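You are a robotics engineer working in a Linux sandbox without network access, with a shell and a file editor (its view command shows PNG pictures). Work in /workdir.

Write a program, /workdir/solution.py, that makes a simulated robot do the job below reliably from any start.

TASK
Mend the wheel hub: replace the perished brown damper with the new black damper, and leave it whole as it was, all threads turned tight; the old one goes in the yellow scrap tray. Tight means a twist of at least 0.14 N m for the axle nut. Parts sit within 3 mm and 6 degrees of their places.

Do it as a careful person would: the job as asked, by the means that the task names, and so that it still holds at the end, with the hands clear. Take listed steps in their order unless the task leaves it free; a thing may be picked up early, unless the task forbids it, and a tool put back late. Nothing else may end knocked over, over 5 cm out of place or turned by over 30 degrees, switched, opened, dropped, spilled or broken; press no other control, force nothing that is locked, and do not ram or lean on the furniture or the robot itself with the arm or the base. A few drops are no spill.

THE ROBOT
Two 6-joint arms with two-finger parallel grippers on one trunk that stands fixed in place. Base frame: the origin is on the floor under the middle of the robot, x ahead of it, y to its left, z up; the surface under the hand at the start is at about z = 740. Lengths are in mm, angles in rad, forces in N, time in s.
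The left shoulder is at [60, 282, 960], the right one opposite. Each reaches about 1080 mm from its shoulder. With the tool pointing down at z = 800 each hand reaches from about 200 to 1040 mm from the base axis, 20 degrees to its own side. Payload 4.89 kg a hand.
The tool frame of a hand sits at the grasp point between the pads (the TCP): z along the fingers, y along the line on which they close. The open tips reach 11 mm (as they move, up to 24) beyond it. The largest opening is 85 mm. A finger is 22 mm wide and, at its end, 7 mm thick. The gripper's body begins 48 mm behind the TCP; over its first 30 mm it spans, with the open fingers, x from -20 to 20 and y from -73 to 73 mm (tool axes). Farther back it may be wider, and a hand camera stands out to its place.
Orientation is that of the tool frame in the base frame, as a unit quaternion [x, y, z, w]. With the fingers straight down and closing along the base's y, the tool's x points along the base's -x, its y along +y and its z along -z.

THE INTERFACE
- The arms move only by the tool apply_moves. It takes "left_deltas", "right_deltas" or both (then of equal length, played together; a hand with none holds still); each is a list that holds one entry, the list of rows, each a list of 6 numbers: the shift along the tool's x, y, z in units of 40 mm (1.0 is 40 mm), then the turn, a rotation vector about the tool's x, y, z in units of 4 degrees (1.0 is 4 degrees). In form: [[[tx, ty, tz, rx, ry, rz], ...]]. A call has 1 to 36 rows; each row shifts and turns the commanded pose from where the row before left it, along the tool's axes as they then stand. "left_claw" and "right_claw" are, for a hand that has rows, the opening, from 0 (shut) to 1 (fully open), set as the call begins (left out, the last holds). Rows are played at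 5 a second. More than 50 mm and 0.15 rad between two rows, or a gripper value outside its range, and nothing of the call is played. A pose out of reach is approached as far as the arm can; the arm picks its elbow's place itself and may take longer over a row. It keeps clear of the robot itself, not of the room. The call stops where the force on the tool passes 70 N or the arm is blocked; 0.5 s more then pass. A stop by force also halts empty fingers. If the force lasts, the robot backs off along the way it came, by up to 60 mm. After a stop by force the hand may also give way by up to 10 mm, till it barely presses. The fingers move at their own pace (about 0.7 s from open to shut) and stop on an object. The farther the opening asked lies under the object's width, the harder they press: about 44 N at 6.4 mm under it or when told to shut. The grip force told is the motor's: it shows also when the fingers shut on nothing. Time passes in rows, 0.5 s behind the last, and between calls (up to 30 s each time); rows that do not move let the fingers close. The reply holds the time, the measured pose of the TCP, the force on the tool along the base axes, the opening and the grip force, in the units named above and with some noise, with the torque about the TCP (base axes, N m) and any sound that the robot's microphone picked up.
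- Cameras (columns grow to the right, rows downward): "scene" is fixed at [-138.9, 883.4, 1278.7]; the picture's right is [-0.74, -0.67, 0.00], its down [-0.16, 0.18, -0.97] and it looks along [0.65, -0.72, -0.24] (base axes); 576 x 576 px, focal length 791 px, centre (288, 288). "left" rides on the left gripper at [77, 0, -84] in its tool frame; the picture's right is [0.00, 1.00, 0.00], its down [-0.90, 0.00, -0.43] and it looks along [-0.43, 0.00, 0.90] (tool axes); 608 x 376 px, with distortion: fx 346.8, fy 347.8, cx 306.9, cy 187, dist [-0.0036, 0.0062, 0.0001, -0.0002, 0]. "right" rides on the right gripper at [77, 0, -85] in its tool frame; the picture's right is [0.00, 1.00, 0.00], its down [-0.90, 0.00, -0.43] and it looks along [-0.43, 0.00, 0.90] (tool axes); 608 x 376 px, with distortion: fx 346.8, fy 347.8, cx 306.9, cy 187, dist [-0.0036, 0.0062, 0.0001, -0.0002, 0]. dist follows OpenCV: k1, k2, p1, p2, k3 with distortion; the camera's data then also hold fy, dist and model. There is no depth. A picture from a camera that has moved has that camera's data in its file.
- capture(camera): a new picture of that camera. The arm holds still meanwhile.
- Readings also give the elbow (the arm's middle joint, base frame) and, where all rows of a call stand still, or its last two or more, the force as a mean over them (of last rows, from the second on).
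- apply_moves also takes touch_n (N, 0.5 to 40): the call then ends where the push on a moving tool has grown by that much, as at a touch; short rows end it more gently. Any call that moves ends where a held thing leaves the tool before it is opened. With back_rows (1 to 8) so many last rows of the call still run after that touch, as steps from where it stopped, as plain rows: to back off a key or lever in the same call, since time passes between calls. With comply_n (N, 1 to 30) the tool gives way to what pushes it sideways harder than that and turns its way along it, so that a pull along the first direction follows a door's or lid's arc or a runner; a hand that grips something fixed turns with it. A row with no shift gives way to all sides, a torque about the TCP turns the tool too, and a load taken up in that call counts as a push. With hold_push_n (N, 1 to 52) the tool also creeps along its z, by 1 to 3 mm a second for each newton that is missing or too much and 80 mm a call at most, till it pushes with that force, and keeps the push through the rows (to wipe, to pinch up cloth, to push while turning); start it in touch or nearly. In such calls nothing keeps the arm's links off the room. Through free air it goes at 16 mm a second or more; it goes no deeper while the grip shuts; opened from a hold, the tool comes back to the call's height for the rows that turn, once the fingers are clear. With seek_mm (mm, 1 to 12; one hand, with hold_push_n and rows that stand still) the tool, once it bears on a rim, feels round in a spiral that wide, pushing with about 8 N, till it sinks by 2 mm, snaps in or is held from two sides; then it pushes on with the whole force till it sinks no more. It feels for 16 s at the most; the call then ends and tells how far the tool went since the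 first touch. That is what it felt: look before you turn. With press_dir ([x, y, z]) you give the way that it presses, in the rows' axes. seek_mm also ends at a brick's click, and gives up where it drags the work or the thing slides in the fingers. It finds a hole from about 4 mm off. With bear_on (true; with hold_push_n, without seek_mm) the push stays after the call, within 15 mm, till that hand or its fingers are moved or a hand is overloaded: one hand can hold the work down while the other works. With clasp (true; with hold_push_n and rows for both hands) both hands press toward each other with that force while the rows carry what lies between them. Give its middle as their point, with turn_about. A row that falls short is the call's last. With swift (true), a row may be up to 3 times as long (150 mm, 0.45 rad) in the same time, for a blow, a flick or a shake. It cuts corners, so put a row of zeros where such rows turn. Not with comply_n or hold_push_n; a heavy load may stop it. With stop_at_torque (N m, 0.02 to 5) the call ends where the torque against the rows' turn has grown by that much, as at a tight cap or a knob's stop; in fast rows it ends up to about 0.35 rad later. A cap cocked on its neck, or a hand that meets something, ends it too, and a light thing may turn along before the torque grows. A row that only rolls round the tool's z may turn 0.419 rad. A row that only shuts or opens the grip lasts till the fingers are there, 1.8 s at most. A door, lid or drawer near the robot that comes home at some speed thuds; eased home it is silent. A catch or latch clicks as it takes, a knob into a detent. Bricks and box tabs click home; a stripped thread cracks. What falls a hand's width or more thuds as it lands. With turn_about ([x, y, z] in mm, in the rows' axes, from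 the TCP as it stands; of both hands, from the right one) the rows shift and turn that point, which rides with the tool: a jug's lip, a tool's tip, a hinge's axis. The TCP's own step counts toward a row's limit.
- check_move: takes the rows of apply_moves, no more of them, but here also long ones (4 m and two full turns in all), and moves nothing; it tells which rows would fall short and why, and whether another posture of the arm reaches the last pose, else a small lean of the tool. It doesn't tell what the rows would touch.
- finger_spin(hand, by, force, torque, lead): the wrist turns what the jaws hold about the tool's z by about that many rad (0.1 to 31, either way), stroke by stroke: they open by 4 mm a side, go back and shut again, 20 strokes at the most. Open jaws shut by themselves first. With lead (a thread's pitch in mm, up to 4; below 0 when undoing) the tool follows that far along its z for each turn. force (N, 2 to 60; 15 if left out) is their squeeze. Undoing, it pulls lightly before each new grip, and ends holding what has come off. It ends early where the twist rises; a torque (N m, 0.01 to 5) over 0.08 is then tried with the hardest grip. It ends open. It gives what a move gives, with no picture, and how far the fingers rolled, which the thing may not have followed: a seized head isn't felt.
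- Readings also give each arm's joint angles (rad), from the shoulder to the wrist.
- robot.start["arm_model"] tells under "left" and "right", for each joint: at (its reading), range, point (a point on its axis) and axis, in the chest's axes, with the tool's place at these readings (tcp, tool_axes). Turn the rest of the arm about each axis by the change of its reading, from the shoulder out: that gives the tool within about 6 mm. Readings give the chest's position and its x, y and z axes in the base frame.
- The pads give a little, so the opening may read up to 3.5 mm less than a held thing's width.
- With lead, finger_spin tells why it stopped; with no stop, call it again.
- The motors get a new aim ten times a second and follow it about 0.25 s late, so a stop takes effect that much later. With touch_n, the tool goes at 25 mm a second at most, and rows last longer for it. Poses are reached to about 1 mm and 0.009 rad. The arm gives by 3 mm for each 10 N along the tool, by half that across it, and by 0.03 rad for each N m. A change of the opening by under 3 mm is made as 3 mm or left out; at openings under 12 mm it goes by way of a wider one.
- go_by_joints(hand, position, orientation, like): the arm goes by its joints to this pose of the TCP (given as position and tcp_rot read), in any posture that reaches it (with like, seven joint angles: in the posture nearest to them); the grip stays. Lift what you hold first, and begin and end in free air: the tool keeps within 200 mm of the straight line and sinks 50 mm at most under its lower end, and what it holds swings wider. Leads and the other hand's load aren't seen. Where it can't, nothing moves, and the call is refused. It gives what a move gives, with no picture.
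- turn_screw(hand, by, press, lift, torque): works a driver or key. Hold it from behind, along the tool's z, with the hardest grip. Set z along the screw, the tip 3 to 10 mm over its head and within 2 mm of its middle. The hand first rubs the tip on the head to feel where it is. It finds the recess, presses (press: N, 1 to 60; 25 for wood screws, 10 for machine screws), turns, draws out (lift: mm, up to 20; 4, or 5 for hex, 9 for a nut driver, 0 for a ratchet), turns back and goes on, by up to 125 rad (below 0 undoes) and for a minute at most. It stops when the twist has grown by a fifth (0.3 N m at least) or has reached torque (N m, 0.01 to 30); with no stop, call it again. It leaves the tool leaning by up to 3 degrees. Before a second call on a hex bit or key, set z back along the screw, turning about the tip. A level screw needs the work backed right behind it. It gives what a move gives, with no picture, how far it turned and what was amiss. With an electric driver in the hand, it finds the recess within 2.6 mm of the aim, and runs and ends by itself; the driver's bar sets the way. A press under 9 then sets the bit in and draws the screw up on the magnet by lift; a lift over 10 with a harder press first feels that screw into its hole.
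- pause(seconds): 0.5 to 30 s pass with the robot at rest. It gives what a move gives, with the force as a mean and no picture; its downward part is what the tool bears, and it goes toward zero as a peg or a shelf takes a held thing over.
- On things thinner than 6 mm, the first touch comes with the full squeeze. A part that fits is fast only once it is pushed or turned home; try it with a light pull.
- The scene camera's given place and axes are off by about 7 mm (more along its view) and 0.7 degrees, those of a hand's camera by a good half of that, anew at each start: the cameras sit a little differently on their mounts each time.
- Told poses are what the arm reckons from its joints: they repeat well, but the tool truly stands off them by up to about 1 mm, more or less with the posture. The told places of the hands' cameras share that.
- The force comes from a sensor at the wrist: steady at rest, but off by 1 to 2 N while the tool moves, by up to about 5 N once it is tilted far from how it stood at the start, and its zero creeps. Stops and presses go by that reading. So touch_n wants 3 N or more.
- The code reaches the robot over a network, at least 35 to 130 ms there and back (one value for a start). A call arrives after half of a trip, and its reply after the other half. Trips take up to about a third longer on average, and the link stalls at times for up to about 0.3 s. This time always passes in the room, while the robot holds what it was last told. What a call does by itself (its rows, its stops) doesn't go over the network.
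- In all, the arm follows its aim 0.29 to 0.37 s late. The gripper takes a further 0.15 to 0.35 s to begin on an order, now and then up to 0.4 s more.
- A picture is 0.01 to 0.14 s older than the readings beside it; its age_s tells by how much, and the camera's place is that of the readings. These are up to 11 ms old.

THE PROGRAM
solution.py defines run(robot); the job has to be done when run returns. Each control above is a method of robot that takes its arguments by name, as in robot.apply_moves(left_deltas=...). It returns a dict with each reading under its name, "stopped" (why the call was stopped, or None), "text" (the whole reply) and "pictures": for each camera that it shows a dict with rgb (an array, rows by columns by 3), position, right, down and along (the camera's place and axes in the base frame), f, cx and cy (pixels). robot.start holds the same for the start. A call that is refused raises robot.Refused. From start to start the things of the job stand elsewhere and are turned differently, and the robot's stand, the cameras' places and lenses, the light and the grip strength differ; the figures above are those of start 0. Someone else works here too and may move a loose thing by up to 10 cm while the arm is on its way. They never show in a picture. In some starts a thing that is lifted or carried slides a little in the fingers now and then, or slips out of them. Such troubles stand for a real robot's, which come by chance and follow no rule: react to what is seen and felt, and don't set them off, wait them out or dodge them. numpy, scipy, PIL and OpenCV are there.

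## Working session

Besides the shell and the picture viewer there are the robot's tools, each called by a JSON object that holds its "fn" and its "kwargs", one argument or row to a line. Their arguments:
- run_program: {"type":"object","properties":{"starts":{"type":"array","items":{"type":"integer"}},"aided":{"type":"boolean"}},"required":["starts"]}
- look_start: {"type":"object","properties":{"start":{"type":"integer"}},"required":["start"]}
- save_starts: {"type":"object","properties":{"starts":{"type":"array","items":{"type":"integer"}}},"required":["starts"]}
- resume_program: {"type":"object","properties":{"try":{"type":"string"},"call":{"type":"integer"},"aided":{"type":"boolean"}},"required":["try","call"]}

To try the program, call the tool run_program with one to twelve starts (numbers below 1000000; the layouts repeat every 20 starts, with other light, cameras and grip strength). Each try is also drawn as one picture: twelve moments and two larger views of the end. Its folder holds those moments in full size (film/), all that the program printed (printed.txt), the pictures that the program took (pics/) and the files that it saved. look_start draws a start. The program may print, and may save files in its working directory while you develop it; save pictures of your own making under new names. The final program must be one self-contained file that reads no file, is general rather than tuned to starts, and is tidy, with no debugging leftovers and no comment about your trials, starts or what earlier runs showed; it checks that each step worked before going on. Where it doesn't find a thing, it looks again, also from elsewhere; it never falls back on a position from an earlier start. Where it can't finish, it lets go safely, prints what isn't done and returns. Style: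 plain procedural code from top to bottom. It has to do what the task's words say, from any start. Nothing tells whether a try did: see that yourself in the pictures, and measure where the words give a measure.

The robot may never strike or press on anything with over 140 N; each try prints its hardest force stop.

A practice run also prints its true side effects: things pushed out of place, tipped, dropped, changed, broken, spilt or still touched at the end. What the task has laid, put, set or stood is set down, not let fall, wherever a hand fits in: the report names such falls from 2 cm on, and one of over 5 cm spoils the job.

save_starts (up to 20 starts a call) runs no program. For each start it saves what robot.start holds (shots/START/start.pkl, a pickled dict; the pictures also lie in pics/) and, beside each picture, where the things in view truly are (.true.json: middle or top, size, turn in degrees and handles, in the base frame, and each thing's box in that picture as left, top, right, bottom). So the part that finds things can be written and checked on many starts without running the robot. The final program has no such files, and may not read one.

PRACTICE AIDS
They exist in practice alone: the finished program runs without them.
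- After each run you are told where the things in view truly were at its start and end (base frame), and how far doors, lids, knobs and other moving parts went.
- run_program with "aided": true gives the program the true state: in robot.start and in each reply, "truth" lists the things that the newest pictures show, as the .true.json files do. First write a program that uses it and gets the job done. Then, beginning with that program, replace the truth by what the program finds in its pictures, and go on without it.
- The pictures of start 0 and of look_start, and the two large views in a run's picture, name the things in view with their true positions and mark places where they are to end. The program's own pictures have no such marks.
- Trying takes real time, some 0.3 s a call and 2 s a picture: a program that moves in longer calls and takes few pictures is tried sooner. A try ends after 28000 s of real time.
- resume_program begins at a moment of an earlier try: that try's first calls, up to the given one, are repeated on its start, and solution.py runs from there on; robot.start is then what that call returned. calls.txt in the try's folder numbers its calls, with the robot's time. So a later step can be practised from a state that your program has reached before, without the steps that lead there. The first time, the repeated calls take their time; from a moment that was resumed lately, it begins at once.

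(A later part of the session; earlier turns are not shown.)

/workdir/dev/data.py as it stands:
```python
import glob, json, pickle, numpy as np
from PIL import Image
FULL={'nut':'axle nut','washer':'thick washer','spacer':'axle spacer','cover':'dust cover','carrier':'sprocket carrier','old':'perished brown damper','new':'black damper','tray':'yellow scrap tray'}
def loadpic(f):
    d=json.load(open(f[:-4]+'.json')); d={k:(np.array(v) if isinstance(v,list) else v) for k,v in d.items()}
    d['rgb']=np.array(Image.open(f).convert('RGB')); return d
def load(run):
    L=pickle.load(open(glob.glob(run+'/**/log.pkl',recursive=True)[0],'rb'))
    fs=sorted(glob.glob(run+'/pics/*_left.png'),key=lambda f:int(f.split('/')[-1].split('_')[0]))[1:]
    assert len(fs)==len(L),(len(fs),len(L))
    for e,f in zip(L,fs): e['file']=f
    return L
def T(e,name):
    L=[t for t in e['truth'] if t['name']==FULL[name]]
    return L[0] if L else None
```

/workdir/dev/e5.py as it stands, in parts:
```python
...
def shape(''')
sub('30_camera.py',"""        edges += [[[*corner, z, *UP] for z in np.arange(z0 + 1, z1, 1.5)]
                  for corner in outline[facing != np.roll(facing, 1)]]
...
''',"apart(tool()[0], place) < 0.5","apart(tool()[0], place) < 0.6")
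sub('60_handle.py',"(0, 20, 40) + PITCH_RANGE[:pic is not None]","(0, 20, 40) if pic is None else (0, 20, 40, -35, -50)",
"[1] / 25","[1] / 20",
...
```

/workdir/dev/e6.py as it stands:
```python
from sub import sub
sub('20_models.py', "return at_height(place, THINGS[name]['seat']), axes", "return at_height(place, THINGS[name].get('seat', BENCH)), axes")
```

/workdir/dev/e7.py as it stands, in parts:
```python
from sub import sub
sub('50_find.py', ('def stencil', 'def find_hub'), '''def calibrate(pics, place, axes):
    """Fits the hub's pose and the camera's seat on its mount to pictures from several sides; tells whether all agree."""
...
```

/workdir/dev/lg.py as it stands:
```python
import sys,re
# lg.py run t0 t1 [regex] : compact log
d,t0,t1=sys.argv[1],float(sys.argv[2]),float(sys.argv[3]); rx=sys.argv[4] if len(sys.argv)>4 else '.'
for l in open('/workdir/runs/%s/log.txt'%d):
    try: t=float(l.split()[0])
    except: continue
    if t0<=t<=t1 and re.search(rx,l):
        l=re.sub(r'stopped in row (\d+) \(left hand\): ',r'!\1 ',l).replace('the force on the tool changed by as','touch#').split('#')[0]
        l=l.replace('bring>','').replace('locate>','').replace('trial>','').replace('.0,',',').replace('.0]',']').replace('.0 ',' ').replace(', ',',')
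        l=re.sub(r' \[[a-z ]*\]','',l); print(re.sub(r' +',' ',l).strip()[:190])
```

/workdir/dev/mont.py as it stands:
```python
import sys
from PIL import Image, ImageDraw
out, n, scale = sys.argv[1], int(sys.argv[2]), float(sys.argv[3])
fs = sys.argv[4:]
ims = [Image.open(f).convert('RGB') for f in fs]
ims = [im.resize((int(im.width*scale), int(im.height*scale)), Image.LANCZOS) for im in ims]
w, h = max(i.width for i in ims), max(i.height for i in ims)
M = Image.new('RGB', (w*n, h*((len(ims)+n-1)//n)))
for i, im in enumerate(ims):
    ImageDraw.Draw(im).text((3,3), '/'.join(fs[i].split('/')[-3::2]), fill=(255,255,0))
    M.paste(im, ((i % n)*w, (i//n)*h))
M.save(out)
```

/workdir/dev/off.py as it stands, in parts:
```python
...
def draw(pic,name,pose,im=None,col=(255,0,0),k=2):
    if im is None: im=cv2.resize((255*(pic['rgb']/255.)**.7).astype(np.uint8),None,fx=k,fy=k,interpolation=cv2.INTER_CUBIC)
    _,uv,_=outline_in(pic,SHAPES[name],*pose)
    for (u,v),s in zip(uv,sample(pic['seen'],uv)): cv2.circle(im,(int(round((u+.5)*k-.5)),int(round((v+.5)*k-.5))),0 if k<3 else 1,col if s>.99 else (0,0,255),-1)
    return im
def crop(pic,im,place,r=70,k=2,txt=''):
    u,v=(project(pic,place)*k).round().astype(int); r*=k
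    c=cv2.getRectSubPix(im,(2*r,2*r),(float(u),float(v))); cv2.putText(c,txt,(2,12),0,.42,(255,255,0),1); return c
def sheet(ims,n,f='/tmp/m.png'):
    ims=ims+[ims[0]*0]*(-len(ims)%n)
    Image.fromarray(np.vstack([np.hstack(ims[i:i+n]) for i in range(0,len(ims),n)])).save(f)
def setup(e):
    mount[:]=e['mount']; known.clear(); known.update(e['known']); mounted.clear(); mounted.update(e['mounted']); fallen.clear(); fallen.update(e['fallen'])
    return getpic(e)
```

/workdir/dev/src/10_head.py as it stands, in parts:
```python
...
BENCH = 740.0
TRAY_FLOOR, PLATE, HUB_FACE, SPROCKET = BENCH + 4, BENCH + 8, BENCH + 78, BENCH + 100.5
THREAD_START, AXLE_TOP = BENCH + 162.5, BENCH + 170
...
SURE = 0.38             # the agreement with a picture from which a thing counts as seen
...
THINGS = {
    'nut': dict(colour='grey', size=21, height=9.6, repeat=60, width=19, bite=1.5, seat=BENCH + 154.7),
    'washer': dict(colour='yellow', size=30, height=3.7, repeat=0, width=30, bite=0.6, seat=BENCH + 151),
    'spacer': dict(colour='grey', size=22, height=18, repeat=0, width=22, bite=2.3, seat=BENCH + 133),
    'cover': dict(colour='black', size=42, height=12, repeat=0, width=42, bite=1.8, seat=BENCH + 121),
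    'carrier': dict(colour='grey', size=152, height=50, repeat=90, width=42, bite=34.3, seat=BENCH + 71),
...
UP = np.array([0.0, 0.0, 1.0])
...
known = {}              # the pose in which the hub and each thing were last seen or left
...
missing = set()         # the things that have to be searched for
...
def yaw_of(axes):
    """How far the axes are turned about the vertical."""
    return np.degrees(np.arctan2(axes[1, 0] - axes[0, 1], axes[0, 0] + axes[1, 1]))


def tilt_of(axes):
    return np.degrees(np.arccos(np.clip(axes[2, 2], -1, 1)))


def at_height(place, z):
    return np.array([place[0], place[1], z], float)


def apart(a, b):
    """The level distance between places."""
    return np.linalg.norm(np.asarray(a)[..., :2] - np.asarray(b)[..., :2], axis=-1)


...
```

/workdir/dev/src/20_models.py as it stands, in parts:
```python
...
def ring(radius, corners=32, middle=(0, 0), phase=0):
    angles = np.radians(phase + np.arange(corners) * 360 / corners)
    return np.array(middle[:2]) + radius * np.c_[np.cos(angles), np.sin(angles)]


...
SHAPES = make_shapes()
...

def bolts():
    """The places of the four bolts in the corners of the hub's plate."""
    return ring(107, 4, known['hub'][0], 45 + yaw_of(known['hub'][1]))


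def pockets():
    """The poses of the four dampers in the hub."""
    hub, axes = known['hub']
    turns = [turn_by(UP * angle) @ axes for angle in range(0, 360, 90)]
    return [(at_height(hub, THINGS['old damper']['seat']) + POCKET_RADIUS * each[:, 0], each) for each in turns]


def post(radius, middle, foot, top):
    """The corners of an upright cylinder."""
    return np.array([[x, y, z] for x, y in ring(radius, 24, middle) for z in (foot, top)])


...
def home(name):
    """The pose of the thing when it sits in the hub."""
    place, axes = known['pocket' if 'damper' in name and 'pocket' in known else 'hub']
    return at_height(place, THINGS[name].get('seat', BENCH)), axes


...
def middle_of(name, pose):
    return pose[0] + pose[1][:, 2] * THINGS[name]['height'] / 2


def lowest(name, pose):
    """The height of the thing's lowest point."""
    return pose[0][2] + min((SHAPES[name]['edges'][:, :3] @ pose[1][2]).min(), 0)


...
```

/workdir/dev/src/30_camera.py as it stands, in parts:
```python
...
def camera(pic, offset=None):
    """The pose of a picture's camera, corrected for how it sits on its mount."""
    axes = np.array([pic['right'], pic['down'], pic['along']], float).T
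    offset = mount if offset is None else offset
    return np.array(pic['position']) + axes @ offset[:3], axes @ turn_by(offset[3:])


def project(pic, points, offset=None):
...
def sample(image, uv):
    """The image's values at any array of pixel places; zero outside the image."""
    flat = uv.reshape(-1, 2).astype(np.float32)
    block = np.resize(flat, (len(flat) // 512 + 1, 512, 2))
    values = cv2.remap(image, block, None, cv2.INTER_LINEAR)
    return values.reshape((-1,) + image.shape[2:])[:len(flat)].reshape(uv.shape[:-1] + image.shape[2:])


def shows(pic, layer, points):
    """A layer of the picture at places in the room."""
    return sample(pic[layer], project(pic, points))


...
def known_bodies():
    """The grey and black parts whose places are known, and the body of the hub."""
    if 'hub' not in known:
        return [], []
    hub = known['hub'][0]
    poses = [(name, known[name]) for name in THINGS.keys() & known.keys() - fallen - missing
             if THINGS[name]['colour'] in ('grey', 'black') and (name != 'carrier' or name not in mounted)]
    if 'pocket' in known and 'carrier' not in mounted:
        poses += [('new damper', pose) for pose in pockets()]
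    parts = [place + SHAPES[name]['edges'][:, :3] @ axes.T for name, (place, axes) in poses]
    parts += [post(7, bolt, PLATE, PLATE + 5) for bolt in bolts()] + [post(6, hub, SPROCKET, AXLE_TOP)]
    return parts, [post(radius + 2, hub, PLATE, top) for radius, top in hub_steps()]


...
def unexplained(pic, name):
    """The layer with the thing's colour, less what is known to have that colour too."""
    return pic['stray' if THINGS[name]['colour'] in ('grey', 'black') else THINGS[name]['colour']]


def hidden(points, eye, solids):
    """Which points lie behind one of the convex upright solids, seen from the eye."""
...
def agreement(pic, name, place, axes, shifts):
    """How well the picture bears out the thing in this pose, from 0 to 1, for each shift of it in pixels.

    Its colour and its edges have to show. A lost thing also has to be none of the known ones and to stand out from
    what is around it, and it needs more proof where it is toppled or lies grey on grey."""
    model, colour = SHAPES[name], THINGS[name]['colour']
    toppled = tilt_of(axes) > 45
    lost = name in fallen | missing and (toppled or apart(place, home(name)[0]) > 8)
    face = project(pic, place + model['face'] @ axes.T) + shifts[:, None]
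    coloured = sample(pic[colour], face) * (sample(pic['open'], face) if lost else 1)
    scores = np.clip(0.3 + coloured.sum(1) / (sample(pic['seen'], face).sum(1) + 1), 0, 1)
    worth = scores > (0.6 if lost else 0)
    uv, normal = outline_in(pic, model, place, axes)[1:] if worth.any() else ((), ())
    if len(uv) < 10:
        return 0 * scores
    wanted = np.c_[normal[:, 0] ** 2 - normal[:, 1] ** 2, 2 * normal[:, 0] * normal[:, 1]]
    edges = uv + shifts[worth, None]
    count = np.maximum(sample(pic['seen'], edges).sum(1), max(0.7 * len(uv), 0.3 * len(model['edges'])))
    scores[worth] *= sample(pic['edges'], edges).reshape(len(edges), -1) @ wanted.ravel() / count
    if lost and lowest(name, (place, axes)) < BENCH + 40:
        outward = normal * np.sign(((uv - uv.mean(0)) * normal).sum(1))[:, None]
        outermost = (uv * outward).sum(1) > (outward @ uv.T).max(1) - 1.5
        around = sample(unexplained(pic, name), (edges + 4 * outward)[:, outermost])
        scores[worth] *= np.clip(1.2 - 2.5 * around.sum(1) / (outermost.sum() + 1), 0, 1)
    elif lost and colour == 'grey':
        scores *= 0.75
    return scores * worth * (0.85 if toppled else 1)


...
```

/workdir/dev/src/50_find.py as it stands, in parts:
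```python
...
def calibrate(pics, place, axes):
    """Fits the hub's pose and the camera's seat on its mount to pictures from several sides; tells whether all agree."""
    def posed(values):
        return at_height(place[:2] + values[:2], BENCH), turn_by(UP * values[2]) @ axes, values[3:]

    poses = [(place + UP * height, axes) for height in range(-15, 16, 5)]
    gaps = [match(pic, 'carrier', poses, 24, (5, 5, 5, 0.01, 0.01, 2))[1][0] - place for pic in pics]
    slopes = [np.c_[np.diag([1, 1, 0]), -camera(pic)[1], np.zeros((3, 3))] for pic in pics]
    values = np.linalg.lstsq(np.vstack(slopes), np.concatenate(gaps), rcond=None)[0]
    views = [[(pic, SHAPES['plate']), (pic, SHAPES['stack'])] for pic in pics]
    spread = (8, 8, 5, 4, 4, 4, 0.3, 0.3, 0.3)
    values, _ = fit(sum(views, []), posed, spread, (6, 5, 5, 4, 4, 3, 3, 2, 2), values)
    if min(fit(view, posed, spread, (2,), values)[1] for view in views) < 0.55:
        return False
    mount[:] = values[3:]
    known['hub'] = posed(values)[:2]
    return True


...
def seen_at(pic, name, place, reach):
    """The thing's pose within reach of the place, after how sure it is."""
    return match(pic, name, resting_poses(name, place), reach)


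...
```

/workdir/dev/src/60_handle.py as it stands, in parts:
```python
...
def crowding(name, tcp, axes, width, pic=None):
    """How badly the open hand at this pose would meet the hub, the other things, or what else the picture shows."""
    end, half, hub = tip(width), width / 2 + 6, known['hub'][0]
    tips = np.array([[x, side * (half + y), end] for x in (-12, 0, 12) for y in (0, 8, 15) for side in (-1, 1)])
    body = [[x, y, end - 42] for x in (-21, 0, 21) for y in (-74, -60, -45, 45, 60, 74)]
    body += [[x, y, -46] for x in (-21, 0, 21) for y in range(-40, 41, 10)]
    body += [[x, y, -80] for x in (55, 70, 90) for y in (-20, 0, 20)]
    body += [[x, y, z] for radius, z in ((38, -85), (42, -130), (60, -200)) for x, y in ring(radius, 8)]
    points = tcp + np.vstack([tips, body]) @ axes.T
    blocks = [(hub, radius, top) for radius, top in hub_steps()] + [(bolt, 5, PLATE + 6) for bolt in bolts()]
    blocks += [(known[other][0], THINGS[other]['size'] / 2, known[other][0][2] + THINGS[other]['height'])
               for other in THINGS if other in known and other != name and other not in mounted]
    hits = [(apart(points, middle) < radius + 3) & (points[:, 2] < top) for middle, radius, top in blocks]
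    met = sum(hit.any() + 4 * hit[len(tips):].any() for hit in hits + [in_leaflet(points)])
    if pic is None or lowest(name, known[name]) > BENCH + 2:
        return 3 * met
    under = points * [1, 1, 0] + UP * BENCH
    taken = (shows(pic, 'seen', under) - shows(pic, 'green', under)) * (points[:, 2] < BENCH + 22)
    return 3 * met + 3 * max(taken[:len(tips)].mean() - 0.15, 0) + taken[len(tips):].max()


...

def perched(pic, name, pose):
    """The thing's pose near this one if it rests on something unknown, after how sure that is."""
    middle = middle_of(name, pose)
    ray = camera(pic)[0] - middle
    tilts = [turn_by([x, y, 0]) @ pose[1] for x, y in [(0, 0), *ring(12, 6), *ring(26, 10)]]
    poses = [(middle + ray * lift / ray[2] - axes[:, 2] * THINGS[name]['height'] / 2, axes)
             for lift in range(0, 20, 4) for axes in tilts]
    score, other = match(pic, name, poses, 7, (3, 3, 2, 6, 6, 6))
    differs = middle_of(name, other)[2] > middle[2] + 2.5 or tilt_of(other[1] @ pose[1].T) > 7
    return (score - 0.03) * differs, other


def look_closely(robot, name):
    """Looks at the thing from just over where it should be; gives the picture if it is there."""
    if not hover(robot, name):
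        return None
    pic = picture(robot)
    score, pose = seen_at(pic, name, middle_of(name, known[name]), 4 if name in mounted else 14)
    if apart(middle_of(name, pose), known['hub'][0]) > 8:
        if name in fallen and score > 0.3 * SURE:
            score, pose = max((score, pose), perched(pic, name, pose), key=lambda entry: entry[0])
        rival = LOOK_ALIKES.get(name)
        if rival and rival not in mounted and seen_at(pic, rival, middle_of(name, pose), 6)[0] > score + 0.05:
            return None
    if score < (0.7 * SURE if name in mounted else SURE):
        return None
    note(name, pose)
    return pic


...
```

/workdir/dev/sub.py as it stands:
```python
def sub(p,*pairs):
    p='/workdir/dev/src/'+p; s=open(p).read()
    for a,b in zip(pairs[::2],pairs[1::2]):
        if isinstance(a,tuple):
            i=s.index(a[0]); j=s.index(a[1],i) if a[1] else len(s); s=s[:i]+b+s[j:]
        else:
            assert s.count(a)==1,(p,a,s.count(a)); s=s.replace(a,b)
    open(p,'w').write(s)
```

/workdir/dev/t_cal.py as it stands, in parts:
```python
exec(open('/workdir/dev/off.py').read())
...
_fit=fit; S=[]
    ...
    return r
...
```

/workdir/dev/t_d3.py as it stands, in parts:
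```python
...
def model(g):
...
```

View /tmp/m.png

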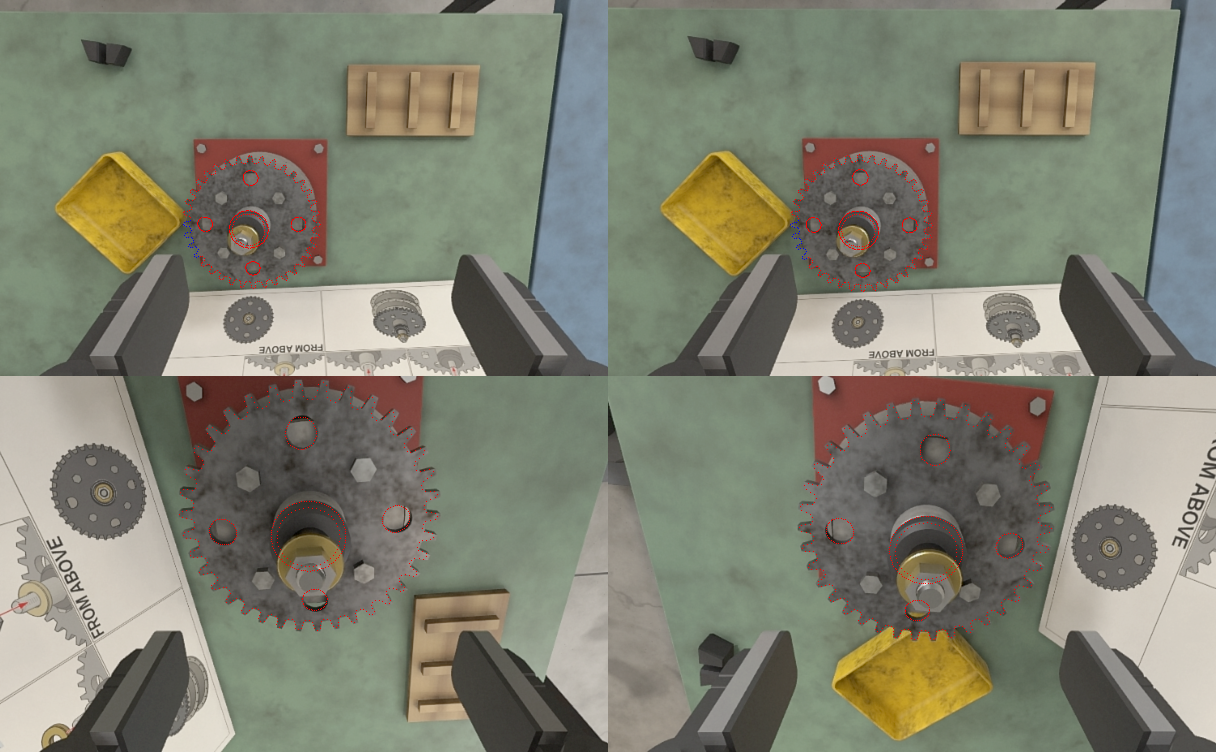

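```bash
cd /workdir/dev; cat > e8.py <<'E'
from sub import sub
sub('50_find.py', "    poses = [(place + UP * height, axes) for height in range(-15, 16, 5)]\n", "    place = at_height(place, THINGS['carrier']['seat'])\n    poses = [(place + UP * height, axes) for height in range(-15, 16, 5)]\n")
E
python3 e8.py; python3 t_cal.py '01[2367]' | sed 's/mount.*sh/sh/' | cut -c1-100
```

```text
012_start11 n6 0.52 True err[-1.03  1.92] y-0.4 sh[0.85 0.71 0.84 0.79 0.82] 3.5s
012_start17 n6 0.56 True err[ 1.23 -0.24] y0.1 sh[0.86 0.88 0.88 0.87 0.83] 3.8s
/012_start4 n6 0.53 True err[0.26 1.29] y-0.3 sh[0.85 0.87 0.87 0.84 0.82] 3.6s
013_start20 n6 0.45 True err[1.11 0.3 ] y0.1 sh[0.8  0.82 0.81 0.79 0.76] 3.3s
013_start21 n6 0.52 True err[ 0.1  -0.56] y-0.4 sh[0.86 0.86 0.86 0.84 0.8 ] 3.6s
013_start22 n6 0.54 True err[-1.31 -0.08] y0.4 sh[0.87 0.9  0.88 0.87 0.85] 3.9s
013_start23 n6 0.49 True err[-2.14  0.45] y-0.4 sh[0.83 0.87 0.86 0.81 0.81] 3.4s
013_start25 n6 0.51 True err[-0.94 -0.36] y-0.4 sh[0.87 0.86 0.84 0.8  0.78] 3.6s
013_start26 n6 0.49 True err[-1.36 -0.14] y0.2 sh[0.84 0.87 0.84 0.82 0.8 ] 3.2s
013_start27 n6 0.54 True err[1.17 0.54] y-0.5 sh[0.88 0.89 0.86 0.84 0.81] 3.2s
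013_start28 n6 0.53 True err[-0.29 -0.32] y0.1 sh[0.85 0.88 0.85 0.83 0.79] 3.7s
013_start29 n6 0.36 True err[0.61 0.93] y-0.1 sh[0.76 0.79 0.86 0.82 0.79] 2.9s
013_start30 n6 0.41 True err[ 1.53 -0.11] y-0.1 sh[0.86 0.86 0.89 0.84 0.82] 3.4s
013_start32 n6 0.55 True err[0.44 1.1 ] y0.4 sh[0.87 0.88 0.9  0.85 0.83] 3.7s
013_start33 n6 0.55 True err[-1.37  0.59] y-0.1 sh[0.89 0.88 0.87 0.84 0.82] 3.8s
016_start41 n6 0.53 True err[0.69 0.88] y-0.3 sh[0.88 0.87 0.85 0.82 0.79] 3.7s
016_start44 n6 0.54 True err[ 0.03 -0.44] y0.1 sh[0.85 0.85 0.86 0.85 0.83] 3.1s
016_start47 n6 0.51 True err[0.72 0.46] y-0.2 sh[0.84 0.83 0.84 0.83 0.79] 3.5s
016_start52 n6 0.49 True err[-0.16  1.4 ] y-0.1 sh[0.82 0.85 0.85 0.83 0.8 ] 3.5s
016_start55 n6 0.51 True err[-0.22  0.69] y-0.6 sh[0.83 0.81 0.83 0.81 0.76] 3.8s
016_start58 n6 0.37 True err[1.3  0.72] y0.2 sh[0.77 0.79 0.78 0.8  0.75] 3.2s
017_start41 n6 0.52 True err[0.71 0.88] y-0.1 sh[0.88 0.86 0.85 0.83 0.79] 3.6s
017_start44 n6 0.54 True err[-0.08 -0.57] y-0.1 sh[0.85 0.86 0.85 0.83 0.82] 3.8s
017_start47 n6 0.51 True err[0.73 0.39] y-0.1 sh[0.84 0.83 0.84 0.84 0.8 ] 3.9s
017_start52 n6 0.51 True err[-0.21  1.29] y-0.4 sh[0.84 0.86 0.84 0.84 0.77] 3.1s
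```

```bash
cd /workdir; python3 dev/lg.py 017_start47 172 215 'sightings|seen_at| match|PIC' | cut -c1-150 | head -30; cat dev/t_f.py; cat dev/tags.py
```

```text
179.4 PIC 16 overview nut
180.5 PIC 17 free_spot>overview nut
181.6 PIC 18 search>overview nut
181.6 sightings nut [[555,259,750]] (0.8s)
183.5 PIC 19 search>overview nut
183.5 seen_at nut 0.28 [557. 254.8 749.6] y119.3 t90 T[554,259] z735 y-152 t90 (0.1s)
189.8 PIC 20 look_closely nut
189.8 seen_at nut 0.34 [552.5 263.6 749.6] y-61.6 t90 T[554,259] z735 y-152 t90 (0.1s)
189.8 match nut 0.33 [549.8 258.6 748.3] y-44.2 t72.1 T[554,259] z735 y-152 t90 (0.2s)
196.8 PIC 21 search>overview nut
196.8 sightings nut [[555,259,750]] (0.7s)
198.8 PIC 22 search>overview nut
198.8 seen_at nut 0.29 [552.4 262.7 749.6] y-61 t90 T[554,259] z735 y-152 t90 (0.1s)
205.2 PIC 23 look_closely nut
205.2 seen_at nut 0.34 [552.8 263.7 749.6] y-62.1 t90 T[554,259] z735 y-152 t90 (0.1s)
205.2 match nut 0.33 [550. 258.7 748.3] y-43.7 t72.1 T[554,259] z735 y-152 t90 (0.2s)
212.1 PIC 24 search>overview nut
212.1 sightings nut [[640,205,845],[637,113,850],[553,261,745]] (1.8s)
exec(open('/workdir/dev/off.py').read())
ims=[]
for d in sorted(glob.glob('/workdir/runs/%s_*'%sys.argv[1])):
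    for i,e in enumerate(load(d)):
        if e['tag'].startswith('trial>overview'):
            t=T(e,e['name'])
            if t is None or t['centre'][2]<700: continue
            pic=setup(e); im=cv2.resize((255*(pic['rgb']/255.)**.7).astype(np.uint8),None,fx=2,fy=2,interpolation=cv2.INTER_CUBIC)
            ims.append(crop(pic,im,np.array(t['centre']),42,2,'%s#%d %s t%d'%(d[-2:],i,e['name'][:3],t['tilt'])))
sheet(ims,8)
import sys,os; sys.path.insert(0,'/workdir/dev')
from data import *
# usage: tags.py ncols scale run:idx,idx ...
fs=[]
for a in sys.argv[3:]:
    r,ii=a.split(':'); L=load('/workdir/runs/'+r); fs+=[L[int(i)]['file'] for i in ii.split(',')]
os.system('python3 /workdir/dev/mont.py /tmp/m.png %s %s %s'%(sys.argv[1],sys.argv[2],' '.join(fs)))
```

```bash
cd /workdir/dev; cat > t_n.py <<'E'
exec(open('/workdir/dev/off.py').read())
ims=[]
for d,ii in (('017_start47',(18,19,20)),('017_start44',None)):
    L=load('/workdir/runs/'+d)
    if ii is None: ii=[i for i,e in enumerate(L) if 28<i<45 and e['name']=='nut' and ('look_cl' in e['tag'] or i<32)][:5]
    for i in ii:
        e=L[i]; pic=setup(e); t=T(e,'nut'); missing.add('nut')
        s,p=seen_at(pic,'nut',np.array(t['centre']),10)
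        k=4; im=cv2.resize((255*(pic['rgb']/255.)**.7).astype(np.uint8),None,fx=k,fy=k,interpolation=cv2.INTER_CUBIC)
        ims.append(crop(pic,draw(pic,'nut',p,im,k=k),np.array(t['centre']),36,k,'%s#%d %.2f y%d t%d'%(d[-2:],i,s,t['yaw'],t['tilt']))); print(t['centre'],t['foot_top_z'],middle_of('nut',p),p[1][:,2])
sheet(ims,4)
E
python3 t_n.py
```

```text
[554.0, 259.0, 750.0] [735.0, 764.0] [554.97 258.65 749.57] [-0.45  0.89 -0.  ]
[554.0, 259.0, 750.0] [735.0, 764.0] [554.66 259.   749.57] [-0.49  0.87 -0.  ]
[554.0, 259.0, 750.0] [735.0, 764.0] [554.81 259.32 749.57] [ 0.48 -0.88  0.  ]
[662.0, 212.0, 750.0] [735.0, 764.0] [661.73 211.2  749.57] [ 0.02 -1.   -0.  ]
[662.0, 212.0, 750.0] [735.0, 764.0] [661.42 212.59 749.57] [ 0.01  1.   -0.  ]
[662.0, 212.0, 750.0] [735.0, 764.0] [659.46 211.18 749.57] [ 0.1 -1.  -0. ]
[662.0, 212.0, 750.0] [735.0, 764.0] [662.09 209.07 749.57] [ 0.99 -0.13 -0.  ]
```

View /tmp/m.png

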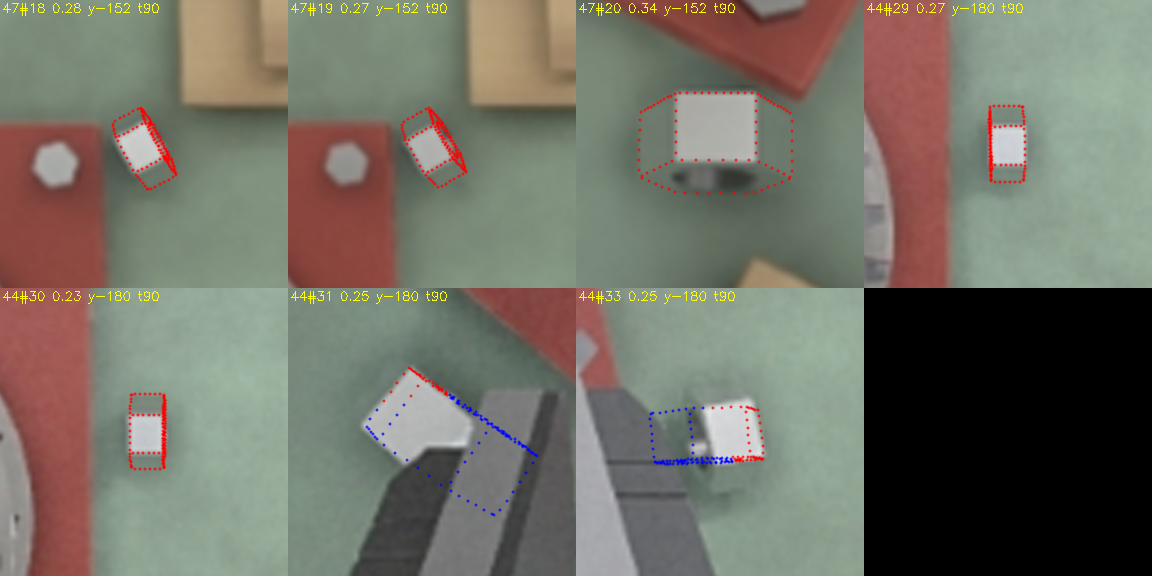

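```bash
cd /workdir/dev; cat > t_n2.py <<'E'
exec(open('/workdir/dev/off.py').read())
from multiprocessing import Pool
def job(d):
    out=[]
    for i,e in enumerate(load(d)):
        n=e['name']
        if n!=sys.argv[2] or 'look_closely' not in e['tag'] or n not in e['fallen']: continue
        pic=setup(e); missing.clear(); missing.add(n); t=T(e,n); p0=middle_of(n,known[n])
        s,p=seen_at(pic,n,p0,14); s2,p2=perched(pic,n,p) if s>.3*SURE else (0,p)
        tr=t is not None and apart(middle_of(n,p),t['centre'])<5
        if tr or max(s,s2)>.2: out.append('%s#%d %s %.2f t%.0f/%.2f t%.0f %s'%(d[-2:],i,'TRUE%d'%t['tilt'] if tr else 'f',s,tilt_of(p[1]),s2,tilt_of(p2[1]),(middle_of(n,p)-known['hub'][0]).round().astype(int).tolist()))
    return out
if __name__=='__main__':
    cv2.setNumThreads(1)
    for o in Pool(2).map(job,sorted(glob.glob('/workdir/runs/%s_*'%sys.argv[1]))): print(' | '.join(o[:22]))
E
python3 t_n2.py 017 nut; python3 lg.py 017_start44 218 275 'sightings|seen_at|PIC' | cut -c1-150 | head -30
```

```text
44#20 TRUE156 0.56 t0/0.72 t24 [-47, 103, 5] | 44#22 TRUE156 0.63 t0/0.71 t25 [-47, 103, 5] | 44#24 TRUE180 0.69 t0/0.69 t25 [-167, 28, 5] | 44#59 f 0.23 t0/0.24 t18 [-32, 33, 105] | 44#61 TRUE90 0.35 t90/0.32 t94 [-24, 108, 10] | 44#72 TRUE90 0.37 t90/0.00 t88 [-25, 107, 10]
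47#20 TRUE90 0.34 t90/0.30 t72 [-83, 104, 10] | 47#23 TRUE90 0.34 t90/0.30 t72 [-83, 104, 10] | 47#30 TRUE90 0.33 t90/0.31 t72 [-83, 104, 10] | 47#38 TRUE90 0.34 t90/0.00 t88 [-83, 104, 10] | 47#42 TRUE90 0.36 t90/0.00 t87 [-83, 105, 10] | 47#54 TRUE90 0.35 t90/0.35 t74 [-83, 104, 10] | 47#65 TRUE90 0.36 t90/0.00 t87 [-83, 104, 10] | 47#69 TRUE90 0.37 t90/0.00 t88 [-83, 104, 10]
52#20 TRUE154 0.52 t0/0.75 t26 [-40, 98, 5] | 52#22 TRUE154 0.52 t0/0.75 t26 [-40, 99, 5] | 52#24 TRUE180 0.66 t0/0.71 t25 [-170, 33, 5] | 52#26 TRUE180 0.67 t0/0.69 t25 [-172, 25, 5] | 52#28 TRUE180 0.68 t0/0.71 t26 [-170, 30, 5] | 52#30 f 0.67 t0/0.70 t25 [-172, 24, 5] | 52#32 TRUE180 0.66 t0/0.67 t25 [-170, 29, 5] | 52#34 f 0.66 t0/0.00 t1 [-170, 26, 5] | 52#41 TRUE0 0.68 t0/0.70 t24 [-50, 194, 5] | 52#43 TRUE0 0.68 t0/0.00 t1 [-50, 194, 5]
221.3 PIC 27 overview nut
222.5 PIC 28 free_spot>overview nut
223.7 PIC 29 search>overview nut
223.7 sightings nut [[652,171,850],[625,141,850],[662,211,750]] (1.5s)
226.2 PIC 30 search>overview nut
226.2 seen_at nut 0.59 [649.7 156.7 757.6] y128.7 t90 T[662,212] z735 y-180 t90 (0.1s)
232.6 PIC 31 look_closely nut
232.6 seen_at nut 0.13 [649.9 167.6 850.1] y-137.4 t90 T[662,212] z735 y-180 t90 (0.4s)
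240 PIC 32 search>overview nut
240 seen_at nut 0.36 [621.1 135.8 850.1] y170.5 t90 T[662,212] z735 y-180 t90 (0.1s)
242.8 PIC 33 look_closely nut
242.8 seen_at nut 0.00 [603.7 123.9 748. ] y0 t0 T[662,212] z735 y-180 t90 (0.1s)
246.8 PIC 34 search>overview nut
246.8 seen_at nut 0.25 [661.4 207. 749.6] y89.6 t90 T[662,212] z735 y-180 t90 (0.1s)
248.7 PIC 35 search>overview nut
248.7 sightings nut [[689,155,845],[607,152,745],[686,63,850]] (1.4s)
251.4 PIC 36 search>overview nut
251.4 seen_at nut 0.26 [686.8 158.9 840.5] y3.5 t0 T[662,212] z735 y-180 t90 (0.1s)
252.8 PIC 37 search>overview nut
252.8 seen_at nut 0.00 [597.3 143.7 748. ] y1.5 t0 T[662,212] z735 y-180 t90 (0.0s)
254.7 PIC 38 search>overview nut
254.7 seen_at nut 0.18 [697.7 62.9 850.1] y-158.5 t90 T[662,212] z735 y-180 t90 (0.1s)
257 PIC 39 search>overview nut
257 sightings nut [[660,210,745]] (0.8s)
258.9 PIC 40 search>overview nut
258.9 seen_at nut 0.20 [661.4 215.7 749.6] y-89.6 t90 T[662,212] z735 y-180 t90 (0.1s)
260.8 PIC 41 search>overview nut
260.8 sightings nut [[661,211,750],[433,-231,750],[433,434,750]] (0.8s)
263.3 PIC 42 search>overview nut
263.3 seen_at nut 0.22 [660.9 213.5 740. ] y40.9 t0 T[662,212] z735 y-180 t90 (0.1s)
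```

```bash
cd /workdir/dev; cat > e9.py <<'E'
from sub import sub
sub('30_camera.py', ("    toppled = tilt_of(axes) > 45\n", "    worth = scores"), '''    toppled, low = tilt_of(axes) > 45, lowest(name, (place, axes)) < BENCH + 40
    lost = name in fallen | missing and (toppled or apart(place, home(name)[0]) > 8)
    face = place + model['face'] @ axes.T
    face = project(pic, face[face[:, 2] > np.quantile(face[:, 2], 0.75 * toppled) - 0.5]) + shifts[:, None]
    coloured = sample(pic[colour], face)
    if lost:
        coloured *= sample(unexplained(pic, name) if low else pic['open'], face)
    scores = np.clip(0.3 + coloured.sum(1) / (sample(pic['seen'], face).sum(1) + 1), 0, 1)
''', "if lost and lowest(name, (place, axes)) < BENCH + 40:", "if lost and low:",
"    parts += [post(7, bolt, PLATE, PLATE + 5) for bolt in bolts()] + [post(6, hub, SPROCKET, AXLE_TOP)]\n",
"    parts += [post(7, bolt, bolt[2], bolt[2] + 5) for bolt in bolts()] + [post(6, hub, SPROCKET, AXLE_TOP)]\n")
sub('20_models.py', ("def bolts", "def pockets"), '''def bolts():
    """The places of the bolt heads in the corners of the hub's plate, and on the sprocket while it sits on the hub."""
    circles = [('hub', 107, PLATE)] + [('carrier', 46, SPROCKET)] * ('carrier' in mounted)
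    return [at_height(place, z) for name, radius, z in circles
            for place in ring(radius, 4, known[name][0], 45 + yaw_of(known[name][1]))]


''')
sub('60_handle.py', "[(bolt, 5, PLATE + 6) for bolt in bolts()]", "[(bolt, 5, bolt[2] + 6) for bolt in bolts()]",
"def perched(", '''def stands_free(pic, name, pose):
    """Whether the picture shows bare bench all round the thing."""
    place, axes = pose
    around = post(0.6 * THINGS[name]['size'] + 3, middle_of(name, pose), BENCH, BENCH)
    around = around[~hidden((around - place) @ axes, (camera(pic)[0] - place) @ axes, SHAPES[name]['solids'])]
    return (shows(pic, 'seen', around) - shows(pic, 'green', around)).sum() < 7


def perched(''', "if name in fallen and score > 0.3 * SURE:", "if name in fallen and score > 0.3 * SURE and not stands_free(pic, name, pose):")
E
python3 e9.py; sed -i 's/if s>.3\*SURE else/if s>.3*SURE and not stands_free(pic,n,p) else/' t_n2.py; for n in nut spacer cover 'new damper'; do python3 t_n2.py 017 "$n"; done; cat > t_b.py <<'E'
exec(open('/workdir/dev/off.py').read())
L=load('/workdir/runs/017_start44'); ims=[]
for i in (29,30,31,59):
    pic=setup(L[i]); ims.append((pic['rgb']*(0.55+0.45*pic['open'][...,None])).astype(np.uint8))
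sheet(ims,2)
E
python3 t_b.py
```

```text
44#20 TRUE156 0.56 t0/0.72 t24 [-47, 103, 5] | 44#22 TRUE156 0.63 t0/0.71 t25 [-47, 103, 5] | 44#24 TRUE180 0.69 t0/0.00 t0 [-167, 28, 5] | 44#61 TRUE90 0.39 t90/0.00 t90 [-24, 108, 10] | 44#72 TRUE90 0.42 t90/0.00 t90 [-25, 108, 10]
47#20 TRUE90 0.39 t90/0.36 t86 [-83, 104, 10] | 47#23 TRUE90 0.39 t90/0.36 t85 [-83, 104, 10] | 47#30 TRUE90 0.40 t90/0.37 t86 [-83, 104, 10] | 47#38 TRUE90 0.41 t90/0.00 t88 [-83, 104, 10] | 47#42 TRUE90 0.42 t90/0.00 t87 [-83, 105, 10] | 47#54 TRUE90 0.39 t90/0.37 t86 [-83, 104, 10] | 47#65 TRUE90 0.41 t90/0.38 t87 [-83, 104, 10] | 47#69 TRUE90 0.43 t90/0.00 t88 [-83, 104, 10]
52#20 TRUE154 0.52 t0/0.75 t26 [-40, 98, 5] | 52#22 TRUE154 0.52 t0/0.75 t26 [-40, 99, 5] | 52#24 TRUE180 0.66 t0/0.00 t0 [-170, 33, 5] | 52#26 TRUE180 0.67 t0/0.00 t0 [-172, 25, 5] | 52#28 TRUE180 0.68 t0/0.00 t0 [-170, 30, 5] | 52#30 f 0.67 t0/0.00 t0 [-172, 24, 5] | 52#32 TRUE180 0.66 t0/0.00 t0 [-170, 29, 5] | 52#34 f 0.66 t0/0.00 t0 [-170, 26, 5] | 52#41 TRUE0 0.68 t0/0.00 t0 [-50, 194, 5] | 52#43 TRUE0 0.68 t0/0.00 t0 [-50, 194, 5]

44#104 TRUE90 0.44 t90/0.00 t90 [-43, 361, 11] | 44#106 TRUE90 0.47 t90/0.00 t90 [-44, 361, 11] | 44#108 TRUE0 0.74 t0/0.00 t0 [-170, 28, 9] | 44#115 TRUE90 0.41 t90/0.00 t90 [-22, 224, 11] | 44#117 TRUE90 0.42 t90/0.00 t90 [-23, 225, 11] | 44#119 TRUE90 0.42 t90/0.00 t90 [-24, 224, 11] | 44#121 TRUE90 0.38 t90/0.00 t90 [-25, 225, 11] | 44#123 TRUE90 0.42 t90/0.00 t90 [-170, 29, 11] | 44#125 TRUE180 0.75 t0/0.00 t0 [-171, 28, 9]
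47#98 TRUE0 0.72 t0/0.00 t0 [-40, 231, 9] | 47#100 TRUE0 0.76 t0/0.00 t0 [-41, 230, 9] | 47#102 TRUE0 0.74 t0/0.00 t0 [-170, 19, 9] | 47#109 TRUE90 0.45 t90/0.49 t82 [-84, 138, 11] | 47#111 TRUE90 0.41 t90/0.42 t76 [-83, 138, 11] | 47#112 TRUE90 0.47 t90/0.47 t91 [-83, 138, 11] | 47#113 TRUE90 0.42 t90/0.44 t78 [-83, 138, 11] | 47#115 TRUE90 0.43 t90/0.00 t90 [-75, 139, 11] | 47#117 TRUE0 0.72 t0/0.00 t0 [-170, 32, 9] | 47#119 TRUE0 0.75 t0/0.00 t0 [-169, 20, 9]
52#65 TRUE90 0.42 t90/0.42 t79 [-80, 154, 11] | 52#67 TRUE90 0.45 t90/0.00 t90 [-80, 154, 11] | 52#69 TRUE90 0.45 t90/0.43 t92 [-79, 154, 11] | 52#71 TRUE180 0.72 t0/0.00 t0 [-170, 31, 9] | 52#73 TRUE180 0.73 t0/0.00 t0 [-170, 20, 9] | 52#75 TRUE180 0.71 t0/0.00 t0 [-171, 18, 9] | 52#82 TRUE180 0.72 t0/0.00 t0 [-70, 271, 9]

44#136 TRUE90 0.51 t90/0.00 t90 [23, 159, 21] | 44#138 TRUE90 0.50 t90/0.00 t90 [23, 159, 21] | 44#140 TRUE0 0.72 t0/0.00 t0 [-196, 74, 6] | 44#147 TRUE173 0.62 t180/0.00 t174 [32, 177, 6] | 44#149 TRUE173 0.63 t180/0.63 t172 [33, 177, 6] | 44#151 TRUE173 0.63 t180/0.00 t173 [32, 177, 6] | 44#153 TRUE173 0.61 t180/0.63 t172 [33, 178, 6] | 44#154 TRUE173 0.61 t180/0.00 t177 [33, 177, 6] | 44#156 TRUE173 0.62 t180/0.62 t172 [33, 177, 6] | 44#158 TRUE90 0.54 t90/0.00 t90 [-205, 65, 21] | 44#160 TRUE0 0.71 t0/0.00 t0 [-200, 72, 6]
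47#130 TRUE90 0.49 t90/0.00 t90 [22, 141, 21] | 47#132 TRUE90 0.48 t90/0.00 t90 [22, 141, 21] | 47#134 TRUE0 0.71 t0/0.00 t0 [-178, 70, 6] | 47#141 TRUE0 0.71 t0/0.00 t0 [26, 180, 6]
52#93 TRUE7 0.62 t180/0.00 t180 [19, 246, 6] | 52#95 TRUE7 0.70 t0/0.00 t0 [19, 246, 6] | 52#102 TRUE169 0.65 t180/0.65 t171 [29, 200, 6] | 52#104 TRUE169 0.64 t180/0.64 t174 [29, 200, 6] | 52#106 TRUE169 0.58 t180/0.58 t170 [29, 200, 6] | 52#108 TRUE0 0.71 t0/0.00 t0 [-170, 42, 6]


47#163 TRUE90 0.51 t90/0.00 t90 [-188, -138, 12] | 47#165 TRUE90 0.51 t90/0.00 t90 [-188, -138, 12] | 47#167 TRUE0 0.74 t0/0.00 t0 [-199, 65, 13] | 47#174 TRUE180 0.69 t180/0.00 t180 [-106, -177, 13] | 47#176 TRUE180 0.69 t180/0.00 t180 [-106, -177, 13] | 47#178 TRUE90 0.50 t90/0.00 t90 [-199, 67, 12] | 47#180 TRUE180 0.68 t180/0.00 t180 [-198, 64, 13] | 47#182 TRUE90 0.49 t90/0.00 t90 [-199, 67, 12] | 47#184 TRUE0 0.74 t0/0.00 t0 [-198, 63, 13]
52#166 TRUE180 0.60 t180/0.00 t180 [-108, -173, 13] | 52#168 TRUE180 0.56 t180/0.00 t180 [-108, -173, 13] | 52#169 TRUE180 0.63 t180/0.00 t180 [-107, -173, 13] | 52#170 TRUE180 0.59 t180/0.00 t180 [-108, -173, 13] | 52#175 TRUE180 0.67 t180/0.00 t180 [-165, -46, 13] | 52#177 TRUE90 0.58 t90/0.00 t90 [-170, -27, 12] | 52#179 TRUE0 0.74 t0/0.00 t0 [-170, -25, 13]
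```

View /tmp/m.png

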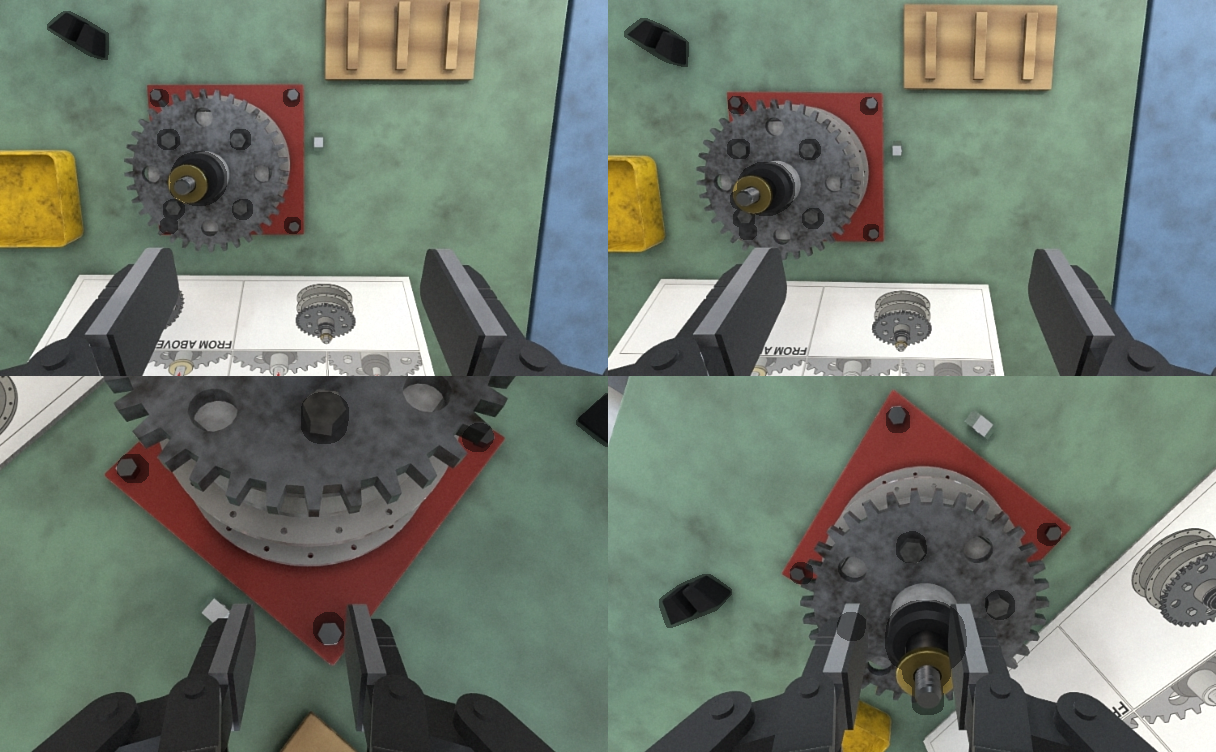

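```bash
cd /workdir; f(){ echo "== $1"; python3 dev/lg.py $1 $2 $3 'take>aim|take>grip|take>move.*stopped| match|let_go>grip|stopped' | sed 's/ Mz[-0-9.]*//; s/ g[0-9]* / /' | cut -c1-140; }; f 017_start44 575 690;  f 017_start44 860 1000
```

```text
== 017_start44
577.5 match spacer 0.45 [668.9 333.4 748.4] y-134.8 t76.7 T[663,329] z740 y-43 t90 (0.2s)
586.6 match spacer 0.42 [658. 334.3 749.8] y-29.5 t83.7 T[663,329] z740 y-43 t90 (0.2s)
597.6 take>aim>move p[655.3 336.8 767. ] y-41 w34.5 F[2.5,0.9,-1] T[663,329] z740 y-43 t90
597.6 match spacer 0.20 [655.6 332. 750.8] y-39.5 t90 T[663,329] z740 y-43 t90 (0.0s)
604.7 match spacer 0.43 [669.3 334.6 752. ] y-103.5 t86.9 T[663,329] z740 y-43 t90 (0.2s)
617 take>aim>move p[655.1 321.3 767. ] y47 w34.5 F[2.8,-0.4,-0.6] T[663,329] z740 y-43 t90
617.9 take>aim>move p[655.6 319.5 767.4] y47 w34.5 F[2.4,-0.5,-0.4] T[663,329] z740 y-43 t90
618.8 take>aim>move p[654.9 320.3 767.1] y47 w34.5 F[2.8,-0.5,-0.7] T[663,329] z740 y-43 t90
618.8 match spacer 0.00 [668. 334.6 750.8] y-132.7 t90 T[663,329] z740 y-43 t90 (0.0s)
625.9 match spacer 0.47 [668.5 322.9 749.2] y112.4 t87.8 T[663,329] z740 y-43 t90 (0.2s)
636.5 take>aim>move p[671.7 321.5 766.3] y-44 w34.5 F[-2.1,-4,3.2] T[663,329] z740 y-43 t90
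637.4 take>aim>move p[670.7 322.9 766.3] y-43 w34.5 F[-3.7,-4.3,4.6] T[663,329] z740 y-43 t90
638.2 take>aim>move p[670.9 322.6 766.1] y-44 w34.5 F[-3.7,-3.4,4.2] T[663,329] z740 y-43 t90
638.2 match spacer 0.37 [670.3 323.7 749.2] y113.4 t87.8 T[663,329] z740 y-43 t90 (0.0s)
639.7 take>grip p[671.2 322.8 766.5] y-44 w18 F[-2.8,-3.6,4.7] T[663,329] z740 y-42 t86
654.5 put_down>lower>shift p[516.9 116.1 764. ] y90 w18 F[0.9,-2.7,1.1] T[517,131] z742 y92 t90 !16 touch
656 put_down>let_go>grip p[516.9 116.2 764. ] y90 w33.5 F[0.7,-2.8,0.4] T[517,134] z737 y90 t90
664.2 match spacer 0.41 [508.6 135.3 749.8] y-2.8 t81.1 T[517,134] z737 y90 t90 (0.2s)
673.2 take>aim>move p[505.4 134.5 766.8] y8 w33.5 F[3.6,0.9,-1] T[517,134] z737 y90 t90
673.2 match spacer 0.46 [506. 133.3 750.8] y2.1 t90 T[517,134] z737 y90 t90 (0.0s)
674.8 take>grip p[505.3 134.5 766.8] y8 w22 F[3.5,0.9,-1] T[518,136] z737 y98 t90
688.5 put_down>lower>shift p[517. 150. 762.6] y90 w22 F[0.2,-1.1,-0.5] T[517,133] z740 y107 t179 !16 touch
690 put_down>let_go>grip p[517. 150. 762.6] y90 w34 F[0.1,-0.6,-0.4] T[517,133] z740 y107 t180
== 017_start44
864.4 match cover 0.66 [720.1 281.3 753. ] y-89.5 t172.3 T[720,282] z739 y36 t173 (0.2s)
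875.7 take>aim>move p[711.8 286.7 762.9] y-36 w54 F[3.2,1,-1.9] T[720,282] z739 y36 t173
875.7 match cover 0.00 [718.7 283.3 752. ] y-57.3 t180 T[720,282] z739 y36 t173 (0.0s)
883.6 match cover 0.65 [719.8 281.7 752.7] y-48.7 t173.1 T[720,282] z739 y36 t173 (0.2s)
896.9 take>aim>move p[717.4 291. 762.7] y-75 w54 F[1.3,0.4,-0.7] T[720,282] z739 y36 t173
897.8 take>aim>move p[716.5 290.1 763.7] y-75 w54 F[1.3,0.4,-0.5] T[720,282] z739 y36 t173
898.6 take>aim>move p[716.9 291.6 763. ] y-75 w54 F[1.8,0.2,-1] T[720,282] z739 y36 t173
898.6 match cover 0.02 [721.1 278. 752. ] y-54.5 t180 T[720,282] z739 y36 t173 (0.0s)
907.1 match cover 0.66 [720.3 281.6 752.7] y-117.9 t172.4 T[720,282] z739 y36 t173 (0.2s)
918.6 take>aim>move p[679.1 257.7 796.4] y20 w53.5 F[3,5.3,-3.1] T[720,282] z739 y36 t173 !1 touch
929.7 match cover 0.61 [719.5 282. 753.7] y174.7 t176.5 T[720,282] z739 y36 t173 (0.2s)
947.4 take>aim>move p[722.9 290.4 762.4] y-110 w54 F[-1,-1.1,0.5] T[720,282] z739 y36 t173
947.4 match cover 0.05 [718.9 280.7 752. ] y91.9 t180 T[720,282] z739 y36 t173 (0.0s)
957.2 match cover 0.65 [720.3 281.6 752.6] y10.8 t171.9 T[720,282] z739 y36 t173 (0.2s)
963.1 take>aim>move p[724.3 278.5 764.8] y-30 w54 F[-2.8,-3.3,1.9] T[720,282] z739 y36 t173
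963.1 match cover 0.62 [719.5 281.5 752. ] y10.4 t180 T[720,282] z739 y36 t173 (0.0s)
965.1 take>grip p[724.4 278.5 764.9] y-30 w42 F[-2.6,-3.4,1.9] T[719,281] z739 y37 t172
980.1 put_down>lower>shift p[486.2 156.6 766.9] y90 w41.5 F[0.5,-2.2,-0.1] T[486,173] z734 y179 t97 !17 touch
981.4 put_down>let_go>grip p[486.2 156.7 767. ] y90 w54.5 F[0.6,-2.1,0.1] T[493,170] z731 y-179 t90
989.6 match cover 0.55 [482. 163.7 760.1] y89.9 t90.3 T[482,170] z737 y-179 t90 (0.2s)
```

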